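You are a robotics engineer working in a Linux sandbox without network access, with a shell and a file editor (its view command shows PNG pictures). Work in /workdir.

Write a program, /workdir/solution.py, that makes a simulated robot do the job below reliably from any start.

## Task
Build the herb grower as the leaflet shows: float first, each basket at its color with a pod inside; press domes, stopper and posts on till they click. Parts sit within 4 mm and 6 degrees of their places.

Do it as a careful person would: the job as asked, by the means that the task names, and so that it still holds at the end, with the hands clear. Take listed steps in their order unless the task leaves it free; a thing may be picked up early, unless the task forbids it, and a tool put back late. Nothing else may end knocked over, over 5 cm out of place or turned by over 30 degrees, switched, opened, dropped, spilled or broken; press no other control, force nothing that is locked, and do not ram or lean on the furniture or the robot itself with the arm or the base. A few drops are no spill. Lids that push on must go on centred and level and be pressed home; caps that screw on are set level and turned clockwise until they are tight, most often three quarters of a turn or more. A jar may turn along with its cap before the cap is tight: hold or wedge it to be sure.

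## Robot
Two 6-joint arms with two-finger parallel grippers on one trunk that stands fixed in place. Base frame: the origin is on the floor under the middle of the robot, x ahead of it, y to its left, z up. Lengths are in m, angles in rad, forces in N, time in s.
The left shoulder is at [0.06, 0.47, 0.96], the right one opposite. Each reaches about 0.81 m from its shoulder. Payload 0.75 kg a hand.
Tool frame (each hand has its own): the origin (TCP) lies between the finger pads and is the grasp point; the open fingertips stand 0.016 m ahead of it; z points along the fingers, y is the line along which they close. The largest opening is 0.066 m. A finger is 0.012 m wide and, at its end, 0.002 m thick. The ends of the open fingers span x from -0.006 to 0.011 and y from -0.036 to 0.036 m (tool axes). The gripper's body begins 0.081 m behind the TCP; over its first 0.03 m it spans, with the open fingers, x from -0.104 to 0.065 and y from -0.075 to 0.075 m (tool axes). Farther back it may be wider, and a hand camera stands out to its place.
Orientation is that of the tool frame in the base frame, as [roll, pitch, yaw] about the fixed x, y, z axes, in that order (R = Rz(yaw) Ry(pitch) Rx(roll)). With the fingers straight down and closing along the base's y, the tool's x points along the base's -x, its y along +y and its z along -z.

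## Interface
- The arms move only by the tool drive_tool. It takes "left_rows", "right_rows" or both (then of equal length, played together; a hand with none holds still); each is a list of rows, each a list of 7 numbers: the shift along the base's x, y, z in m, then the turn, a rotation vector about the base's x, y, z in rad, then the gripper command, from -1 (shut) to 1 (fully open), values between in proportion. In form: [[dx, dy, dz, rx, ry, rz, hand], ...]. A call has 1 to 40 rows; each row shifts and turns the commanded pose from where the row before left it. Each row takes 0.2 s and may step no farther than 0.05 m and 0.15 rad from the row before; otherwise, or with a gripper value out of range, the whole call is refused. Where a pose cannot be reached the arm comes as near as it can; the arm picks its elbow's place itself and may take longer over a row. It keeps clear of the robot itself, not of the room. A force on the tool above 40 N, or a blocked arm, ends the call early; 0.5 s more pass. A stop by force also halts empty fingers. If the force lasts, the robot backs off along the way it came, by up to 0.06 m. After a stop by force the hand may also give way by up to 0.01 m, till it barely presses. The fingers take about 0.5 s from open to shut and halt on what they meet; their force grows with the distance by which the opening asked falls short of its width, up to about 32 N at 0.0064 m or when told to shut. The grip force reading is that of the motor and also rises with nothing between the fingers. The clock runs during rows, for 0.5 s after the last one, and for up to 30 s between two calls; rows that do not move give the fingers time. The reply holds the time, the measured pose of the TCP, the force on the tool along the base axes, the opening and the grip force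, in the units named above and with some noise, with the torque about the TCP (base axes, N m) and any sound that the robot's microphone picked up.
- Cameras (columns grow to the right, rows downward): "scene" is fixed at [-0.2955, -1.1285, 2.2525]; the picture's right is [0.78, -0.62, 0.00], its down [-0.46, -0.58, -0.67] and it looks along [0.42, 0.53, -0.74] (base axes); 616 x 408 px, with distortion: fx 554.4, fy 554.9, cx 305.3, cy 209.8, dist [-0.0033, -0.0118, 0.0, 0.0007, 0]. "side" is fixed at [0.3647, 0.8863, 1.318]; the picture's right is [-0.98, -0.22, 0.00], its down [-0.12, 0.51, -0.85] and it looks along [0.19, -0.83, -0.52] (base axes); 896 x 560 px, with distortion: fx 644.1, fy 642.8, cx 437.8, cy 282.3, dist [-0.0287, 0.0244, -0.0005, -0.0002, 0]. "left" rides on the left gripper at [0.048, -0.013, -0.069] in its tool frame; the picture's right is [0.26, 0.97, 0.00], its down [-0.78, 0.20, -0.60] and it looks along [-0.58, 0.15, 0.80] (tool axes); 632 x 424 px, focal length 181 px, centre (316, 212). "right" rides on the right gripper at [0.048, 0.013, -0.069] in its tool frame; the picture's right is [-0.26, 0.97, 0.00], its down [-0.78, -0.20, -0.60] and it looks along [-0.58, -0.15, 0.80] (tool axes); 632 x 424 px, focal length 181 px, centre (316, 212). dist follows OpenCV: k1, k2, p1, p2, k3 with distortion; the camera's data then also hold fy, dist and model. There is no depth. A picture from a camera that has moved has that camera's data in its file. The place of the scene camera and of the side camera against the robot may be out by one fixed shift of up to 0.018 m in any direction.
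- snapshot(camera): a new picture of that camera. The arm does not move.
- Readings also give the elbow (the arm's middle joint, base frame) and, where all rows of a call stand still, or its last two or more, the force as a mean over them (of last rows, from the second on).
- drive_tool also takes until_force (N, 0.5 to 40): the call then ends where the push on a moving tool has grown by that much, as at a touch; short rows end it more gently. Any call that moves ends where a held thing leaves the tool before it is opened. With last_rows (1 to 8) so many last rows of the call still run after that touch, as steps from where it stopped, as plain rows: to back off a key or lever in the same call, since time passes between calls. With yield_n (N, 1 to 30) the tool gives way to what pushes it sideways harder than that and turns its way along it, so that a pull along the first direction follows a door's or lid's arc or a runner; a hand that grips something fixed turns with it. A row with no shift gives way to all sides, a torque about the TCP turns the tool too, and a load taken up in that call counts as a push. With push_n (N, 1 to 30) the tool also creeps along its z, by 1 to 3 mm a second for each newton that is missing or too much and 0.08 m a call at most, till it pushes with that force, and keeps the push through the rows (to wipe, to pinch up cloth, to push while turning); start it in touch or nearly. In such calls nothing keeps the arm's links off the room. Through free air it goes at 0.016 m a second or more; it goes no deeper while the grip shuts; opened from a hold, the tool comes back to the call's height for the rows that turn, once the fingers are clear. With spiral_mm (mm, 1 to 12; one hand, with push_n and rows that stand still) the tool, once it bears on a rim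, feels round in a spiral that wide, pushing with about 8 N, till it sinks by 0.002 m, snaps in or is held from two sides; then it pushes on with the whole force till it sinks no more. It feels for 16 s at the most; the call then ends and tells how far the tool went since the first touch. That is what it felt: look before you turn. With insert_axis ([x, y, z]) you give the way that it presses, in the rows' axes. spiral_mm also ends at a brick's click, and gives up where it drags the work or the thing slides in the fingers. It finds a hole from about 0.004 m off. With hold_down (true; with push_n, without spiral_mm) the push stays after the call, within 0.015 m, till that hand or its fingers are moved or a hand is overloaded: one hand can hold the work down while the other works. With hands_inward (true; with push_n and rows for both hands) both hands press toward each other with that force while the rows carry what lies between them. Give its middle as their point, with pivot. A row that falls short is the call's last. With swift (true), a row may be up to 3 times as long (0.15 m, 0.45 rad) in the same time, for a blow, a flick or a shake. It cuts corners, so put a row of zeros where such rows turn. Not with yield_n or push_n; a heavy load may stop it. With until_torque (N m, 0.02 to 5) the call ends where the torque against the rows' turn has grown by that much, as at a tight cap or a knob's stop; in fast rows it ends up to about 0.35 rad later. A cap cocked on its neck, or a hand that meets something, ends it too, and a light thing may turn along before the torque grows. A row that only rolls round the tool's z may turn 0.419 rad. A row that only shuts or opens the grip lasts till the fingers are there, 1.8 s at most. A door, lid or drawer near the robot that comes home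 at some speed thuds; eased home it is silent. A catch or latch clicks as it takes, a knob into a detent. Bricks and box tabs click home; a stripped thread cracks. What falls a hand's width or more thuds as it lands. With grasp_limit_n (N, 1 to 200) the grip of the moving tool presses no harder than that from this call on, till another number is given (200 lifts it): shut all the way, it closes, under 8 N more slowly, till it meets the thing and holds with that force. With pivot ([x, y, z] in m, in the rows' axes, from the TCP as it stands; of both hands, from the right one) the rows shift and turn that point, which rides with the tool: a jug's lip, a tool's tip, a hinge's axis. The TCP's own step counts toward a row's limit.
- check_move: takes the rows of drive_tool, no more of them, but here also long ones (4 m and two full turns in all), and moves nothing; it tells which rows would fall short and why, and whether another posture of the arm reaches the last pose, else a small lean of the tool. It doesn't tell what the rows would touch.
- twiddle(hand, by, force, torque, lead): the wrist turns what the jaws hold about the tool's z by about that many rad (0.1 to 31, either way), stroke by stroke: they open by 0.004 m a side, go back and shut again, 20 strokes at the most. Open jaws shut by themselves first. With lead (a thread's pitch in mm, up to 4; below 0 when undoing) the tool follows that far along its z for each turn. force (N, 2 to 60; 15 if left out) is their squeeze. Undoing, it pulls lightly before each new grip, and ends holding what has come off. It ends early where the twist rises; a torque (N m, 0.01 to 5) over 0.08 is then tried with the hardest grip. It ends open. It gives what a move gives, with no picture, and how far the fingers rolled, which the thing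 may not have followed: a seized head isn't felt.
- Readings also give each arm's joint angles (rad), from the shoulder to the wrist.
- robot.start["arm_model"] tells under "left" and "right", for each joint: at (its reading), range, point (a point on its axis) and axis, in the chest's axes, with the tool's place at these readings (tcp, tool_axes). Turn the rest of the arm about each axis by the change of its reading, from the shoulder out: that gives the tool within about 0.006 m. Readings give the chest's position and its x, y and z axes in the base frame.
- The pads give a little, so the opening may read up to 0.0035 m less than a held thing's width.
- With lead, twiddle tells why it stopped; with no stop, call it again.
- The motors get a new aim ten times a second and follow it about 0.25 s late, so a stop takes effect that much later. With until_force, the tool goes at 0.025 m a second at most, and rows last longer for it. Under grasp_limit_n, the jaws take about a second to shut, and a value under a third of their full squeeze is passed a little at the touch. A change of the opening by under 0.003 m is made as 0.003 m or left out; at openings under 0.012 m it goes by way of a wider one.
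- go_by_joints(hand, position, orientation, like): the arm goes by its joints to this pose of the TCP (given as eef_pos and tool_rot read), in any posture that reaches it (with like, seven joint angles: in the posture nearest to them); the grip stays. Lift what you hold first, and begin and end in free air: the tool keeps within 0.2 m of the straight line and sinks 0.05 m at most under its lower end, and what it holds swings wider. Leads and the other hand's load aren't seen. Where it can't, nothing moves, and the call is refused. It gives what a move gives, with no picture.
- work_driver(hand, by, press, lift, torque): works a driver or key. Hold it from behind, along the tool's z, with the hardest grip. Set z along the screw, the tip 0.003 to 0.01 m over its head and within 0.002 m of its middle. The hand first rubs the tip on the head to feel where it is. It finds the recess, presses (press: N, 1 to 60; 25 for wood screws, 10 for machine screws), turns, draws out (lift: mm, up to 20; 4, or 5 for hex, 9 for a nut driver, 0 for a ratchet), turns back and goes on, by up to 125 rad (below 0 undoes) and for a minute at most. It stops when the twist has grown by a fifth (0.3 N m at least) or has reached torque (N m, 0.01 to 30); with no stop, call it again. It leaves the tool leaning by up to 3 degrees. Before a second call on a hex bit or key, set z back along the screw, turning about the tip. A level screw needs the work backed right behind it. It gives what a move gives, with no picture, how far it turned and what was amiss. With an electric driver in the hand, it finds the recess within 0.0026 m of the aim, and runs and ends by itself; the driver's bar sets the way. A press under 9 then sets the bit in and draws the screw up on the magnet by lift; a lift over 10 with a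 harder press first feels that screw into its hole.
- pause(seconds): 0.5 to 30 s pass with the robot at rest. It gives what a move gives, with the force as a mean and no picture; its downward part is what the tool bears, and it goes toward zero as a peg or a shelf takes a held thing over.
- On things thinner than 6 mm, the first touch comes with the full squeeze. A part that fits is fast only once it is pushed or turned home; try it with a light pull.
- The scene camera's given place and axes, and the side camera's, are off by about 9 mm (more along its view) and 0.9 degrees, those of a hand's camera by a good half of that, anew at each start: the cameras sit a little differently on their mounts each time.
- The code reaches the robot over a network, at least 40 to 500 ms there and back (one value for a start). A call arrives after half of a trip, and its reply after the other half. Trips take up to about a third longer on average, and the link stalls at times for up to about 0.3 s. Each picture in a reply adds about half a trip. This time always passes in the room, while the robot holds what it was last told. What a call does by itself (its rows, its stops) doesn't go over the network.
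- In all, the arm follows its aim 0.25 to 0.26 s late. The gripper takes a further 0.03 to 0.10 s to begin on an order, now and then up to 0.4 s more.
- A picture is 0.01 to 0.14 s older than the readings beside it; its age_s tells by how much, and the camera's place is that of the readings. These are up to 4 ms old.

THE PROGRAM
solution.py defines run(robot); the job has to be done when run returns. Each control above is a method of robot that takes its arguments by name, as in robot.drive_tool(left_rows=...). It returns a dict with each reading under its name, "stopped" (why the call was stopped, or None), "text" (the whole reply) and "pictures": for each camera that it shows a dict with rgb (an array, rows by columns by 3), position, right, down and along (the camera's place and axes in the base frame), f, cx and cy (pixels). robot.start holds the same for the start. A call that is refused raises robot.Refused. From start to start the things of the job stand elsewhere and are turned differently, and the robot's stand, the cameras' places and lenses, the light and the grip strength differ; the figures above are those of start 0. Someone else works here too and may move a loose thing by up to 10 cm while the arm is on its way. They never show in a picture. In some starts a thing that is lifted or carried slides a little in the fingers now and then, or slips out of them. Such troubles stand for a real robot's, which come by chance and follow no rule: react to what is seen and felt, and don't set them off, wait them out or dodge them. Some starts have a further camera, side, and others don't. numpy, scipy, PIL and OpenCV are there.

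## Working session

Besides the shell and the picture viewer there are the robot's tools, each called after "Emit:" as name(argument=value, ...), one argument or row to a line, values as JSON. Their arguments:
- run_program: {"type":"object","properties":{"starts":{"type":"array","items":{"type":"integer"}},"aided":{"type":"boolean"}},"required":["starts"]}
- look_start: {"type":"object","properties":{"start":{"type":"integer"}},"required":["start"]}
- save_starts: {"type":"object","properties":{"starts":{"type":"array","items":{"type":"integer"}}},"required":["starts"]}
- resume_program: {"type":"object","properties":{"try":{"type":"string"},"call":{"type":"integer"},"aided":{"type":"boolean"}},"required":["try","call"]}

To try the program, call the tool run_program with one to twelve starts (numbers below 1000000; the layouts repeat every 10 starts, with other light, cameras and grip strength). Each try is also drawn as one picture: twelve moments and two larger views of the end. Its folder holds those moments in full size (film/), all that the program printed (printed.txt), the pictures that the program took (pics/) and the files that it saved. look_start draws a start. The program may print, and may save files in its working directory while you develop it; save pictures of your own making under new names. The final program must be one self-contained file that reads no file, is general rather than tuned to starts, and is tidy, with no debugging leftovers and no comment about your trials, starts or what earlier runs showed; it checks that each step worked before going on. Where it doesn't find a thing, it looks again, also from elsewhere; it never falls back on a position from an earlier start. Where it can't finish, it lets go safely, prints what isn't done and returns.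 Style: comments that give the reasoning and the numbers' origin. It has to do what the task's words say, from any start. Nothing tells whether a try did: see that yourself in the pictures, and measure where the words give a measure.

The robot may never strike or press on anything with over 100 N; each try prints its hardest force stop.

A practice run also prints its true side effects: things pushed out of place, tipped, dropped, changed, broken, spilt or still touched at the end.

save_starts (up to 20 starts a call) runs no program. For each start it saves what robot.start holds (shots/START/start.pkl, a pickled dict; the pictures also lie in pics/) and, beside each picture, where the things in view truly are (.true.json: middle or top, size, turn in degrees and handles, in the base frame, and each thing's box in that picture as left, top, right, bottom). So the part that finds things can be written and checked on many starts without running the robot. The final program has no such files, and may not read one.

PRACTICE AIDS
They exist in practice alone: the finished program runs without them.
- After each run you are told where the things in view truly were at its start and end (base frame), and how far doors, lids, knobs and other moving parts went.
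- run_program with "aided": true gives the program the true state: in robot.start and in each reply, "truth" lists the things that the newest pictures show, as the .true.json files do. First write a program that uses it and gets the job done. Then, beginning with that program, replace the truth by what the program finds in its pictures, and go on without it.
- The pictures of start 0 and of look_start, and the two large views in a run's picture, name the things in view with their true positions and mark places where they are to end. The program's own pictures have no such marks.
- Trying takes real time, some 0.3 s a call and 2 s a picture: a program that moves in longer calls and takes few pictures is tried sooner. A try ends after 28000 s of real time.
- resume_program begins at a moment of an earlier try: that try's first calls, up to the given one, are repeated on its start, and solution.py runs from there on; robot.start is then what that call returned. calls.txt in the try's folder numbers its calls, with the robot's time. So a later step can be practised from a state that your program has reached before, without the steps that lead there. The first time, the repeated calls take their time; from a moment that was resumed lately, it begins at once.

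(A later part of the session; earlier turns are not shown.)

```bash
cd /workdir; wc -l src/*.py
```

```text
   105 src/a_head.py
   256 src/b_arm.py
    50 src/c_parts.py
   195 src/c_shape.py
   123 src/c_view.py
    98 src/d_calib.py
    25 src/dev_log.py
   158 src/e_find.py
    35 src/e_fit.py
   115 src/f_room.py
   217 src/g_plan.py
   187 src/h_eyes.py
   261 src/i_hands.py
   194 src/j_job.py
  2019 total
```

```bash
cd /workdir; cat src/a_head.py src/b_arm.py src/c_shape.py
```

```text
"""Builds the herb grower: float, deck, baskets, pods, domes, stopper, posts and lamp bar.

Lengths are in metres and angles in radians; a pose is a 4 x 4 matrix in the base frame.
"""
import functools
import itertools
import re

import cv2
import numpy as np
from scipy.sparse import coo_matrix
from scipy.sparse.csgraph import connected_components
from scipy.spatial import ConvexHull
from scipy.spatial.transform import Rotation

MM = 1e-3
DEG = np.pi / 180
UP = np.array([0.0, 0.0, 1.0])


class Trouble(Exception):
    """A step that did not work; the caller looks again and tries once more."""


# ---------------------------------------------------------------- geometry

def turn(axis, angle):
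    """Rotation matrices about axis 0, 1 or 2, for an angle or an array of angles."""
    angle = np.asarray(angle, float)
    i, j = (axis + 1) % 3, (axis + 2) % 3
    R = np.zeros(angle.shape + (3, 3))
    R[..., axis, axis] = 1
    R[..., i, i] = R[..., j, j] = np.cos(angle)
    R[..., j, i] = np.sin(angle)
    R[..., i, j] = -R[..., j, i]
    return R


def pose(position=(0, 0, 0), R=np.eye(3)):
    position, R = np.asarray(position, float), np.asarray(R, float)
    T = np.zeros(np.broadcast_shapes(position.shape[:-1], R.shape[:-2]) + (4, 4))
    T[..., :3, :3], T[..., :3, 3], T[..., 3, 3] = R, position, 1
    return T


def inverse(T):
    R = np.swapaxes(T[..., :3, :3], -1, -2)
    return pose(-(R @ T[..., :3, 3:])[..., 0], R)


def carry(T, points):
    """Points of a frame (n x 3) in the axes that its pose, or each of its poses, is given in."""
    return np.asarray(points, float) @ np.swapaxes(T[..., :3, :3], -1, -2) + T[..., None, :3, 3]


def place(T, point):
    return T[..., :3, :3] @ np.asarray(point, float) + T[..., :3, 3]


def shifted(T, shift):
    return pose(T[..., :3, 3] + shift, T[..., :3, :3])


def spin(vector):
    return Rotation.from_rotvec(vector).as_matrix()


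def spin_of(R):
    return Rotation.from_matrix(R).as_rotvec()


def nudged(T, step):
    """The pose shifted by step[:3] and turned about its own origin by step[3:]."""
    return pose(T[..., :3, 3] + step[..., :3], spin(step[..., 3:]) @ T[..., :3, :3])


def gap(A, B):
    """The step that takes pose A to pose B."""
    R = B[..., :3, :3] @ np.swapaxes(A[..., :3, :3], -1, -2)
    return np.concatenate([B[..., :3, 3] - A[..., :3, 3], spin_of(R)], -1)


def norm(v):
    return np.linalg.norm(v, axis=-1)


def unit(v):
    return v / np.maximum(norm(v), 1e-12)[..., None]


def heading_of(T):
    return np.arctan2(T[1, 0], T[0, 0])


def lean_of(T):
    """Angle between a frame's z and the vertical."""
    return np.arccos(np.clip(T[2, 2], -1, 1))


def tool_axes(heading, tilt):
    """Fingers down, closing level, with the camera looking toward the heading. A positive tilt
    swings the fingers forward, which lowers the camera and lengthens the reach."""
    return turn(2, heading) @ turn(1, np.pi - np.asarray(tilt))




# ---------------------------------------------------------------- the arms

# Link lengths as in robot.start["arm_model"]: upper arm (with its sideways kink), forearm, hand.
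UPPER_ARM = np.array([0.0595, 0.0, 0.300])
FOREARM, HAND = 0.300, 0.1997
# The model's joint ranges less a margin. The elbow stays bent and the wrist kinked, because a
# straight one turns a millimetre of command into a large swing of the joints.
JOINT_RANGE = np.array([[-2.0, 2.0], [-1.7, 1.222], [0.50, 2.9], [-1.5, 1.5], [0.22, 2.12], [-2.97, 2.97]])
# The joints are position servos with dry friction. Their stiffness is in N m/rad; the rest is from
# moving them to and fro in free air: the lead (rad) by which a command must run ahead before a joint
# follows, and how that lead and the joint's sag grow with each N m of the arm's own weight.
STIFFNESS = np.array([43.0, 200.0, 230.0, 10.4, 37.0, 10.4])
LEAD = np.array([2.6, 4.3, 7.7, 2.2, 2.8, 3.0]) * 1e-3
LEAD_PER_TORQUE = np.array([0, 1.25, 0, 0, 0, 0]) * 1e-3
SAG_PER_TORQUE = np.array([0, 2.6, 2.0, 7.0, 5.0, 0]) * 1e-3
FULL_OPENING = 0.066


class Arm:
    """One arm. All poses and joint angles that pass in and out of this class are the true ones,
    that is the readings corrected by the calibration."""

    def __init__(self, robot, name):
        self.robot, self.name = robot, name
        self.side = s = 1 if name == "left" else -1
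        self.stated_shoulder = np.add(robot.start["arm_model"][name]["point"][1], robot.start["chest position"])
        self.stated_mount = pose([0.04775, -0.01266 * s, -0.06938], Rotation.from_matrix(np.transpose(
            [[0.2561 * s, 0.9666, 0], [-0.7761, 0.2056 * s, -0.5962], [-0.5763, 0.1528 * s, 0.8028]])).as_matrix())
        # What the calibration finds, and how large it may be by the robot's description: six joint
        # offsets, the shift and turn of the camera on the hand, the shift of the shoulder.
        self.errors = np.zeros(15)
        self.doubt = np.diag([0.015] * 3 + [0.04, 0.03, 0.07] + [7 * MM] * 3 + [0.5 * DEG] * 3 + [2.5 * MM] * 3)
        self.camera_shifts = []
        self.white = None                       # what its camera makes of white
        self.grip = 1.0
        # The thing in the hand; its pose in the tool frame, by the latest picture and as it was
        # taken; the move that took it.
        self.held, self.hold, self.first_hold, self.took = None, None, None, None
        self.clicks = 0                         # how many have been heard
        self.take_reading(robot.start)
        self.lose_command()

    # -- kinematics

    @property
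    def shoulder(self):
        return self.stated_shoulder + self.errors[12:]

    def links(self, q):
        """Tool pose, and a point on and the direction of each joint's axis."""
        q = np.asarray(q, float)
        s = -self.side              # the left arm is the right one's mirror image
        waist = turn(2, s * q[..., 0])
        upper = waist @ turn(1, q[..., 1])
        fore = upper @ turn(1, q[..., 2])
        rolled = fore @ turn(2, s * q[..., 3])
        hand = rolled @ turn(1, q[..., 4]) @ turn(2, s * q[..., 5])
        elbow = self.shoulder + upper @ UPPER_ARM
        wrist = elbow + FOREARM * fore[..., 2]
        shoulder = np.broadcast_to(self.shoulder, wrist.shape)
        points = np.stack([shoulder, shoulder, elbow, wrist, wrist, wrist], -2)
        axes = np.stack([s * waist[..., 2], waist[..., 1], waist[..., 1],
                         s * fore[..., 2], rolled[..., 1], s * hand[..., 2]], -2)
        return pose(wrist + HAND * hand[..., 2], hand), points, axes

    def fk(self, q):
        return self.links(q)[0]

    def ik(self, T):
        """Joint angles for tool poses, elbow up; beyond reach the elbow comes out straight."""
        s = -self.side
        wrist = T[..., :3, 3] - HAND * T[..., :3, 2] - self.shoulder
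        upper, kink = norm(UPPER_ARM), np.arctan2(UPPER_ARM[0], UPPER_ARM[2])
        bend = np.arccos(np.clip(((wrist ** 2).sum(-1) - upper ** 2 - FOREARM ** 2) / (2 * upper * FOREARM), -1, 1))
        azimuth = np.arctan2(wrist[..., 1], wrist[..., 0])
        lift = (np.arctan2(norm(wrist[..., :2]), wrist[..., 2])
                - np.arctan2(FOREARM * np.sin(bend), upper + FOREARM * np.cos(bend)))
        M = np.swapaxes(turn(2, azimuth) @ turn(1, lift + bend), -1, -2) @ T[..., :3, :3]
        return np.stack([s * azimuth, lift - kink, bend + kink, s * np.arctan2(M[..., 1, 2], M[..., 0, 2]),
                         np.arccos(np.clip(M[..., 2, 2], -1, 1)), s * np.arctan2(M[..., 2, 1], -M[..., 2, 0])], -1)

    def slack(self, q):
        """How far joint angles stay inside their ranges; below 0 they are out of reach."""
        read = q - self.errors[:6]
        return np.minimum(read - JOINT_RANGE[:, 0], JOINT_RANGE[:, 1] - read).min(-1)

    def camera_at(self, read, errors):
        """The hand camera's pose at these joint readings if the arm had these errors."""
        T = self.fk(read + errors[..., :6]) @ nudged(self.stated_mount, errors[..., 6:12])
        return shifted(T, errors[..., 12:] - self.errors[12:])

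    def give(self, q, force, at=(0, 0, 0)):
        """How far the joints yield to a force on a point of the tool frame."""
        T, points, axes = self.links(q)
        return (np.cross(place(T, at)[..., None, :] - points, force) * axes).sum(-1) / STIFFNESS

    def rest(self, q):
        """How far beyond its command each joint comes to rest, and by how much more or less through friction."""
        T, points, axes = self.links(q)
        elbow, wrist = points[..., 2, :], points[..., 3, :]
        torque = 0
        for joint, middle, weight in ((1, (self.shoulder + elbow) / 2, 7.8), (2, (elbow + wrist) / 2, 7.8),
                                      (5, place(T, [0, 0, -0.11]), 8.8)):
            moment = (np.cross(middle[..., None, :] - points, -weight * UP) * axes).sum(-1)
            torque = torque + moment * (np.arange(6) <= joint)
        load = self.give(q, -self.held.shape.weight * UP) if self.held else 0
        return SAG_PER_TORQUE * torque + load, LEAD + LEAD_PER_TORQUE * np.abs(torque)

    # -- readings

    def take_reading(self, reply):
        self.reply = reply
        # The position reading is finer than the joints', the joints' turn finer than the angles'.
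        joints = np.delete(reply[self.name + "_joint angles"], 2)
        self.read = self.ik(pose(reply[self.name + "_eef_pos"] + self.errors[12:], self.fk(joints)[:3, :3]))
        self.opening = reply[self.name + "_grip_width"]
        if self.held:
            self.held.pose = self.tool @ self.hold

    @property
    def q(self):
        return self.read + self.errors[:6]

    @property
    def tool(self):
        return self.fk(self.q)

    @property
    def tcp(self):
        return self.tool[:3, 3]

    def listen(self, reply):
        self.clicks += bool(re.search("heard:.*(snap|click)", reply["text"]))
        return reply

    def look(self):
        self.picture = picture = self.listen(self.robot.snapshot(camera=self.name))["pictures"][self.name]
        axes = Rotation.from_matrix(np.transpose([picture["right"], picture["down"], picture["along"]])).as_matrix()
        stated = pose(picture["position"], axes) @ inverse(self.stated_mount)
        # The camera's stated place is the freshest reading there is, but for a fixed shift.
        self.camera_shifts.append(stated[:3, 3] - self.reply[self.name + "_eef_pos"])
        return View(self, picture, self.ik(shifted(stated, self.errors[12:] - np.median(self.camera_shifts, 0))))

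    def imagine(self, T):
        """The view from another tool pose, to tell what it would show; its pixels mean nothing."""
        return View(self, self.picture, self.ik(T) - self.errors[:6])

    # -- commands

    def lose_command(self):
        """Rows count from the robot's last command, which it does not tell. At first and after a
        stop it is only known to be near the tool; the next moves show where."""
        self.command = self.read - self.rest(self.read)[0]
        self.command_variance = 20.0            # in units of one move's own scatter, squared
        self.drag = np.zeros(6)                 # which way each joint was last pulled, -1 to 1

    def send(self, commands, grip=None, **options):
        """Plays joint commands, one a row, with a new grip from the second row on. Returns the text
        of what ended the call early, if anything."""
        poses = [self.fk(self.command)]
        for T in self.fk(commands):
            last = poses[-1]
            step = gap(last, T)
            pieces = int(max(norm(step[:3]) / 0.048, norm(step[3:]) / 0.145)) + 1
            poses += [nudged(last, step * k / pieces) for k in range(1, pieces + 1)]
        poses = np.array(poses)
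        rows = np.c_[gap(poses[:-1], poses[1:]).round(7), np.full(len(poses) - 1, self.grip)]
        if grip is not None:
            rows[1:, 6] = self.grip = grip
        self.command = commands[-1]
        for part in np.array_split(rows, (len(rows) + 39) // 40):
            reply = self.listen(self.robot.drive_tool(**{self.name + "_rows": part.tolist()}, **options))
            self.take_reading(reply)
            if reply["stopped"] or "out of reach" in reply["text"]:
                self.lose_command()
                return reply["stopped"] or "out of reach"
        return None

    def paced(self, start, path, pace):
        """A path cut into rows of pace metres, easing in and out."""
        path = np.vstack([start, path])
        steps = gap(self.fk(path[:-1]), self.fk(path[1:]))
        length = np.r_[0, np.cumsum(np.maximum(norm(steps[:, :3]), 0.33 * norm(steps[:, 3:])) + 1e-9)]
        marks = [0.0]
        while marks[-1] < length[-1]:
            done = marks[-1]
            marks.append(done + min(pace, 5 * MM + 1.2 * done, 2 * MM + 0.55 * (length[-1] - done)))
        return np.transpose([np.interp(marks[1:], length, angles) for angles in path.T])

    def follow(self, *paths, pace=0.03, free=True, push=0):
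        """Runs along paths of joint angles, each joint's command leading by its friction. In free air
        the place where the arm comes to rest corrects the idea of where the command lies. push adds
        to the commands, to press."""
        rows = self.q[None]
        for path in paths:
            rows = np.vstack([rows, self.paced(rows[-1], path, pace)])
        rows = rows - self.errors[:6]
        # A joint turns round only for more than 1 mrad, which is about the noise of its reading.
        drags, turning = [], rows[0]
        for row in rows[1:]:
            moved = (np.abs(row - turning) > 1e-3) | ((row - turning) * self.drag > 0) & (np.abs(self.drag) == 1)
            self.drag = np.where(moved, np.sign(row - turning), self.drag)
            turning = np.where(moved, row, turning)
            drags.append(self.drag)
        sag, lead = self.rest(rows[1:])
        commands = rows[1:] - sag + lead * np.array(drags) + push
        start = self.read
        stop = self.send(np.vstack([commands, commands[-1]]))
        if free and not stop:
            # Only a joint that did move tells where its command is; one that stuck only bounds it.
            miss = self.read - rows[-1]
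            slid = ((self.read - start) * self.drag > 1.5e-3) | (miss * self.drag < 0)
            beyond = miss - np.clip(miss, lead[-1] * (self.drag - 1), lead[-1] * (self.drag + 1))
            gain = self.command_variance / (self.command_variance + 1)
            self.command = self.command + gain * np.where(slid, miss, beyond)
            self.command_variance = gain + 0.04
        return stop

    def line(self, target, start=None):
        """Joint angles along the straight way to a tool pose."""
        start = self.tool if start is None else start
        step = gap(start, target)
        count = int(max(norm(step[:3]) / 0.005, norm(step[3:]) / 0.03)) + 1
        return self.ik(nudged(start, step * np.linspace(0, 1, count + 1)[1:, None]))

    def swing(self, q, start=None):
        """Joint angles along the way that turns each joint evenly."""
        start = self.q if start is None else start
        return np.linspace(start, q, int(np.abs(q - start).max() / 0.025) + 2)[1:]

    def settle(self, target, within=1.0 * MM, tries=3):
        """Corrects the last millimetres to a pose in free air. Each move scatters by 0.7 mm."""
        for _ in range(tries):
            miss = gap(self.tool, target)
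            if norm(miss[:2]) < within and abs(miss[2]) < 2 * within and norm(miss[3:]) < 12 * within:
                break
            self.follow(self.line(target), pace=0.008)

    def press(self, over, force, at):
        """Bears down with a force, at a point of the tool frame, keeping over a pose. The joints'
        commands run ahead by just what that force bends them, so that nothing pushes sideways."""
        target = shifted(over, (self.tcp[2] - over[2, 3] - 1.5 * MM) * UP)
        return self.follow(self.line(target), pace=1 * MM, free=False, push=self.give(self.q, -force * UP, at))

    def ease(self, grip=None, **options):
        """Takes the joints' commands back to where friction alone holds the arm still."""
        self.drag = np.zeros(6)
        return self.send(np.tile(self.read - self.rest(self.read)[0], (4, 1)), grip, **options)

    def set_opening(self, width):
        self.ease(float(np.clip(2 * width / FULL_OPENING - 1, -1, 1)))

    def shut(self, force):
        self.ease(-1.0, grasp_limit_n=force)


# ---------------------------------------------------------------- shapes (given in mm)

def rounded(length, width, corner, x=0, y=0):
    """Outline of a rectangle with round corners."""
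    angle = (np.linspace(0, 90, 7) + 90 * np.arange(4)[:, None]) * DEG
    middles = np.array([[1, 1], [-1, 1], [-1, -1], [1, -1]]) * (np.array([length, width]) / 2 - corner) + [x, y]
    return (middles[:, None] + corner * np.stack([np.cos(angle), np.sin(angle)], -1)).reshape(-1, 2)


def circle(diameter, x=0, y=0):
    return rounded(diameter, diameter, diameter / 2, x, y)


def ring(outer, inner, foot, top):
    """Profile of a tube, from its diameters and heights."""
    return [(inner / 2, foot), (outer / 2, foot), (outer / 2, top), (inner / 2, top)]


def along_outline(outline, count=None):
    """Evenly spaced points on a closed outline, and its direction at each."""
    closed = np.vstack([outline, outline[:1]]).astype(float)
    length = np.r_[0, np.cumsum(norm(np.diff(closed, axis=0)) + 1e-9)]
    count = count or int(length[-1] / np.clip(length[-1] / 36, 2, 8))
    marks = (np.arange(count) + 0.5) * length[-1] / count
    side = np.searchsorted(length, marks) - 1
    return np.transpose([np.interp(marks, length, c) for c in closed.T]), unit(np.diff(closed, axis=0))[side]


def lines_at(outline, height):
    """An outline as sharp edges: rows of a point (m) and the edge's direction there."""
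    points, directions = along_outline(outline)
    return np.c_[points * MM, np.full(len(points), height * MM), directions, np.zeros(len(points))]


class Section:
    """Signed distances (m, below 0 inside) to a plane figure: an outline with holes."""

    def __init__(self, outlines):
        corners = np.vstack(outlines)
        self.cell = 0.25 if np.ptp(corners, axis=0).min() < 60 else 0.5
        self.low = corners.min(0) - 20
        self.size = ((corners.max(0) + 20 - self.low) / self.cell).astype(int)
        inside = np.zeros(self.size[::-1], np.uint8)
        cv2.fillPoly(inside, [np.int32(np.round((o - self.low) / self.cell)) for o in outlines], 1)
        self.table = self.cell * (cv2.distanceTransform(1 - inside, cv2.DIST_L2, 5) + 0.5 * inside
                                  - cv2.distanceTransform(inside, cv2.DIST_L2, 5))

    def __call__(self, u, v):
        u, v = (u / MM - self.low[0]) / self.cell + 0.5, (v / MM - self.low[1]) / self.cell + 0.5
        i, j = np.clip(u, 0, self.size[0] - 1), np.clip(v, 0, self.size[1] - 1)
        beyond = np.hypot(u - i, v - j)
        return MM * (self.table[j.astype(int), i.astype(int)] + 0.7 * self.cell * beyond)


class Turned:
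    """A profile of (radius, height), listed outward and up, turned about an upright axis."""

    def __init__(self, profile, x=0, y=0):
        profile = np.array(profile, float)
        self.axis = np.array([x, y, 0]) * MM
        self.section = Section([np.where(profile[:, :1] == 0, profile - [15, 0], profile)])
        sides = unit(np.roll(profile, -1, 0) - profile)
        sharp = ((sides * np.roll(sides, 1, 0)).sum(1) < 0.85) & (profile[:, 0] > 0)
        self.lines = np.vstack([lines_at(circle(2 * r, x, y), z) for r, z in profile[sharp]])
        points, directions = along_outline(profile, 60)
        self.walls = np.c_[points * MM, directions][(directions[:, 1] > 0.2) & (points[:, 0] > 0)]
        self.box = np.array([[-1, -1, 0], [1, 1, 0]]) * profile[:, 0].max() + [x, y, 0]
        self.box[:, 2] = profile[:, 1].min(), profile[:, 1].max()

    def distance(self, p):
        return self.section(np.hypot(p[..., 0] - self.axis[0], p[..., 1] - self.axis[1]), p[..., 2])

    def limbs(self, eye):
        """Where sight lines from the eye graze the round wall."""
        r, z, outward, upward = self.walls.T
        x, y, height = eye - self.axis
        cosine = (r + outward / upward * (height - z)) / max(np.hypot(x, y), 1e-6)
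        rows = []
        for side in (1, -1):
            angle = np.arctan2(y, x) + side * np.arccos(np.clip(cosine, -1, 1))
            c, s = np.cos(angle), np.sin(angle)
            points = np.c_[r * c, r * s, z] + self.axis
            rows.append(np.c_[points, unit(np.cross(np.c_[upward * c, upward * s, -outward], points - eye))])
        return np.vstack(rows)[np.tile(np.abs(cosine) < 1, 2)]


class Slab:
    """An outline with holes, raised between two heights."""

    def __init__(self, foot, top, *outlines):
        self.foot, self.top, self.section = foot * MM, top * MM, Section(outlines)
        self.lines = np.vstack([lines_at(outline, top) for outline in outlines] + [lines_at(outlines[0], foot)])
        self.box = np.array([[*outlines[0].min(0), foot], [*outlines[0].max(0), top]])

    def distance(self, p):
        flat, high = self.section(p[..., 0], p[..., 1]), np.maximum(p[..., 2] - self.top, self.foot - p[..., 2])
        return np.hypot(np.maximum(flat, 0), np.maximum(high, 0)) + np.minimum(np.maximum(flat, high), 0)

    def limbs(self, eye):
        return np.zeros((0, 6))


class Grasp:
    """The tool's pose in a thing's frame, the thing's width there, how far the fingers open beforehand,
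    and how much the planner shuns it."""

    def __init__(self, T, width, opening, cost=0.0):
        self.pose, self.width, self.opening, self.cost = T, width, opening, cost


def pinch(point, heading, tilt, depth, width, play=11, cost=0.0):
    """A grasp whose fingertips (16 mm ahead of the TCP) go by a depth beyond a point of the thing."""
    R = tool_axes(heading * DEG, tilt * DEG)
    return Grasp(pose((point - R @ [1, 0, 16 - depth]) * MM, R), width * MM, (width + play) * MM, cost)


def round_grasps(low, width, *girths):
    """Grasps at all angles to a round thing's axis. From its top end the corners of the fingertips
    (11 mm apart) come down to the height low; at the edge of the reach they may also stop short.
    From its side or foot they take it at one of the girths, each a height and a diameter."""
    grasps = []
    for tilt, short in [(tilt, 0) for tilt in range(-60, 61, 10)] + [(35, 0), (45, 0), (45, 6), (50, 6), (55, 6)]:
        across, along = abs(np.sin(tilt * DEG)), np.cos(tilt * DEG)
        height = low + (6 * along + 5.5) * across
        grasps.append(pinch([0, 0, height], 0, tilt, 6 * across - short, width, cost=short / 8))
    return grasps + [pinch([0, 0, height], 0, side * tilt, 5, diameter, cost=0.2)
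                     for height, diameter in girths for tilt in range(75, 151, 15) for side in (1, -1)]


def pushes_on(height, width=0):
    """Ways to press on a round thing: the lower corner of the fingertips bears on its axis, or, with
    the fingers shut on a pin of that width, on the shoulder beside the pin."""
    return [Grasp(pose((np.array([0, 0, height]) - R @ [1 + np.clip(tilt / 2, -5.5, 5.5) * (1 - 0.4 * bool(width)), 0, 16]) * MM, R),
                  width * MM, 2.6 * width * MM) for tilt in range(-40, 41, 5) for R in [tool_axes(0, tilt * DEG)]]


class Shape:
    """A part's solids and the lines printed on it. Its origin is the middle of its foot. rests lists
    the ways it may be found: by how many degrees it leans, and how high its support usually is."""

    def __init__(self, *solids, marks=(), hidden=(), clear=False, weight=0.1, rests=((0, 0),), grasps=(), pushes=(), squeeze=32):
        self.solids, self.clear, self.weight = solids + tuple(hidden), clear, weight
        self.grasps, self.pushes, self.squeeze = list(grasps), list(pushes), squeeze
        self.shown, self.rests = solids, [(lean * DEG, height * MM) for lean, height in rests]
        self.round = len(solids) == 1 and isinstance(solids[0], Turned)
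        self.lines = np.vstack([solid.lines for solid in solids] + list(marks))
        corners = np.vstack([solid.box for solid in self.solids]) * MM
        self.box = np.array([corners.min(0), corners.max(0)])
        self.middle, self.height = self.box.mean(0), self.box[1, 2]
        self.radius = norm(self.box[1] - self.middle)
        # Points all over it, some 8 mm apart, to tell what it would touch.
        points = np.vstack([self.lines[:, :3]] + [solid.limbs(np.array([*eye, 0]))[:, :3]
                                                   for solid in solids for eye in ((1, 0), (0, 1))])
        self.skin = points[np.unique(np.round(points / (8 * MM)), axis=0, return_index=True)[1]]

    def distance(self, points):
        return np.min([solid.distance(points) for solid in self.solids], axis=0)

    def edges(self, eye):
        return np.vstack([self.lines] + [solid.limbs(eye) for solid in self.shown])

    def resting(self, spot, lean=0.0, yaw=0.0):
        """Its pose with its middle over a spot of a level surface, leaning toward the yaw."""
        R = turn(2, yaw) @ turn(1, lean)
        lowest = (self.lines[:, :3] @ turn(1, lean)[2]).min() if lean else 0
        return pose(spot - R @ self.middle * [1, 1, 0] - lowest * UP, R)


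class Thing:
    def __init__(self, name, shape, paints=(), T=None):
        self.name, self.shape, self.paints, self.pose = name, shape, paints, T
        self.views = []         # close pictures of it where it is now
        self.clicked = False

    def seen_by(self, arm):
        """The two arms disagree by a few millimetres, so each measures for itself what it handles."""
        return len(self.views) > 1 and self.views[0].arm is arm

    def at(self, T):
        return Thing(self.name, self.shape, self.paints, T)

    @property
    def middle(self):
        return place(self.pose, self.shape.middle)

    def distance(self, points, beyond=0.02):
        """Signed distances of points from the thing; for those farther off, just a bound."""
        local = (points - self.pose[:3, 3]) @ self.pose[:3, :3]
        distance = np.maximum(self.shape.box[0] - local, local - self.shape.box[1]).max(-1)
        near = distance < beyond
        if near.any():
            distance[near] = self.shape.distance(local[near])
        return distance
```

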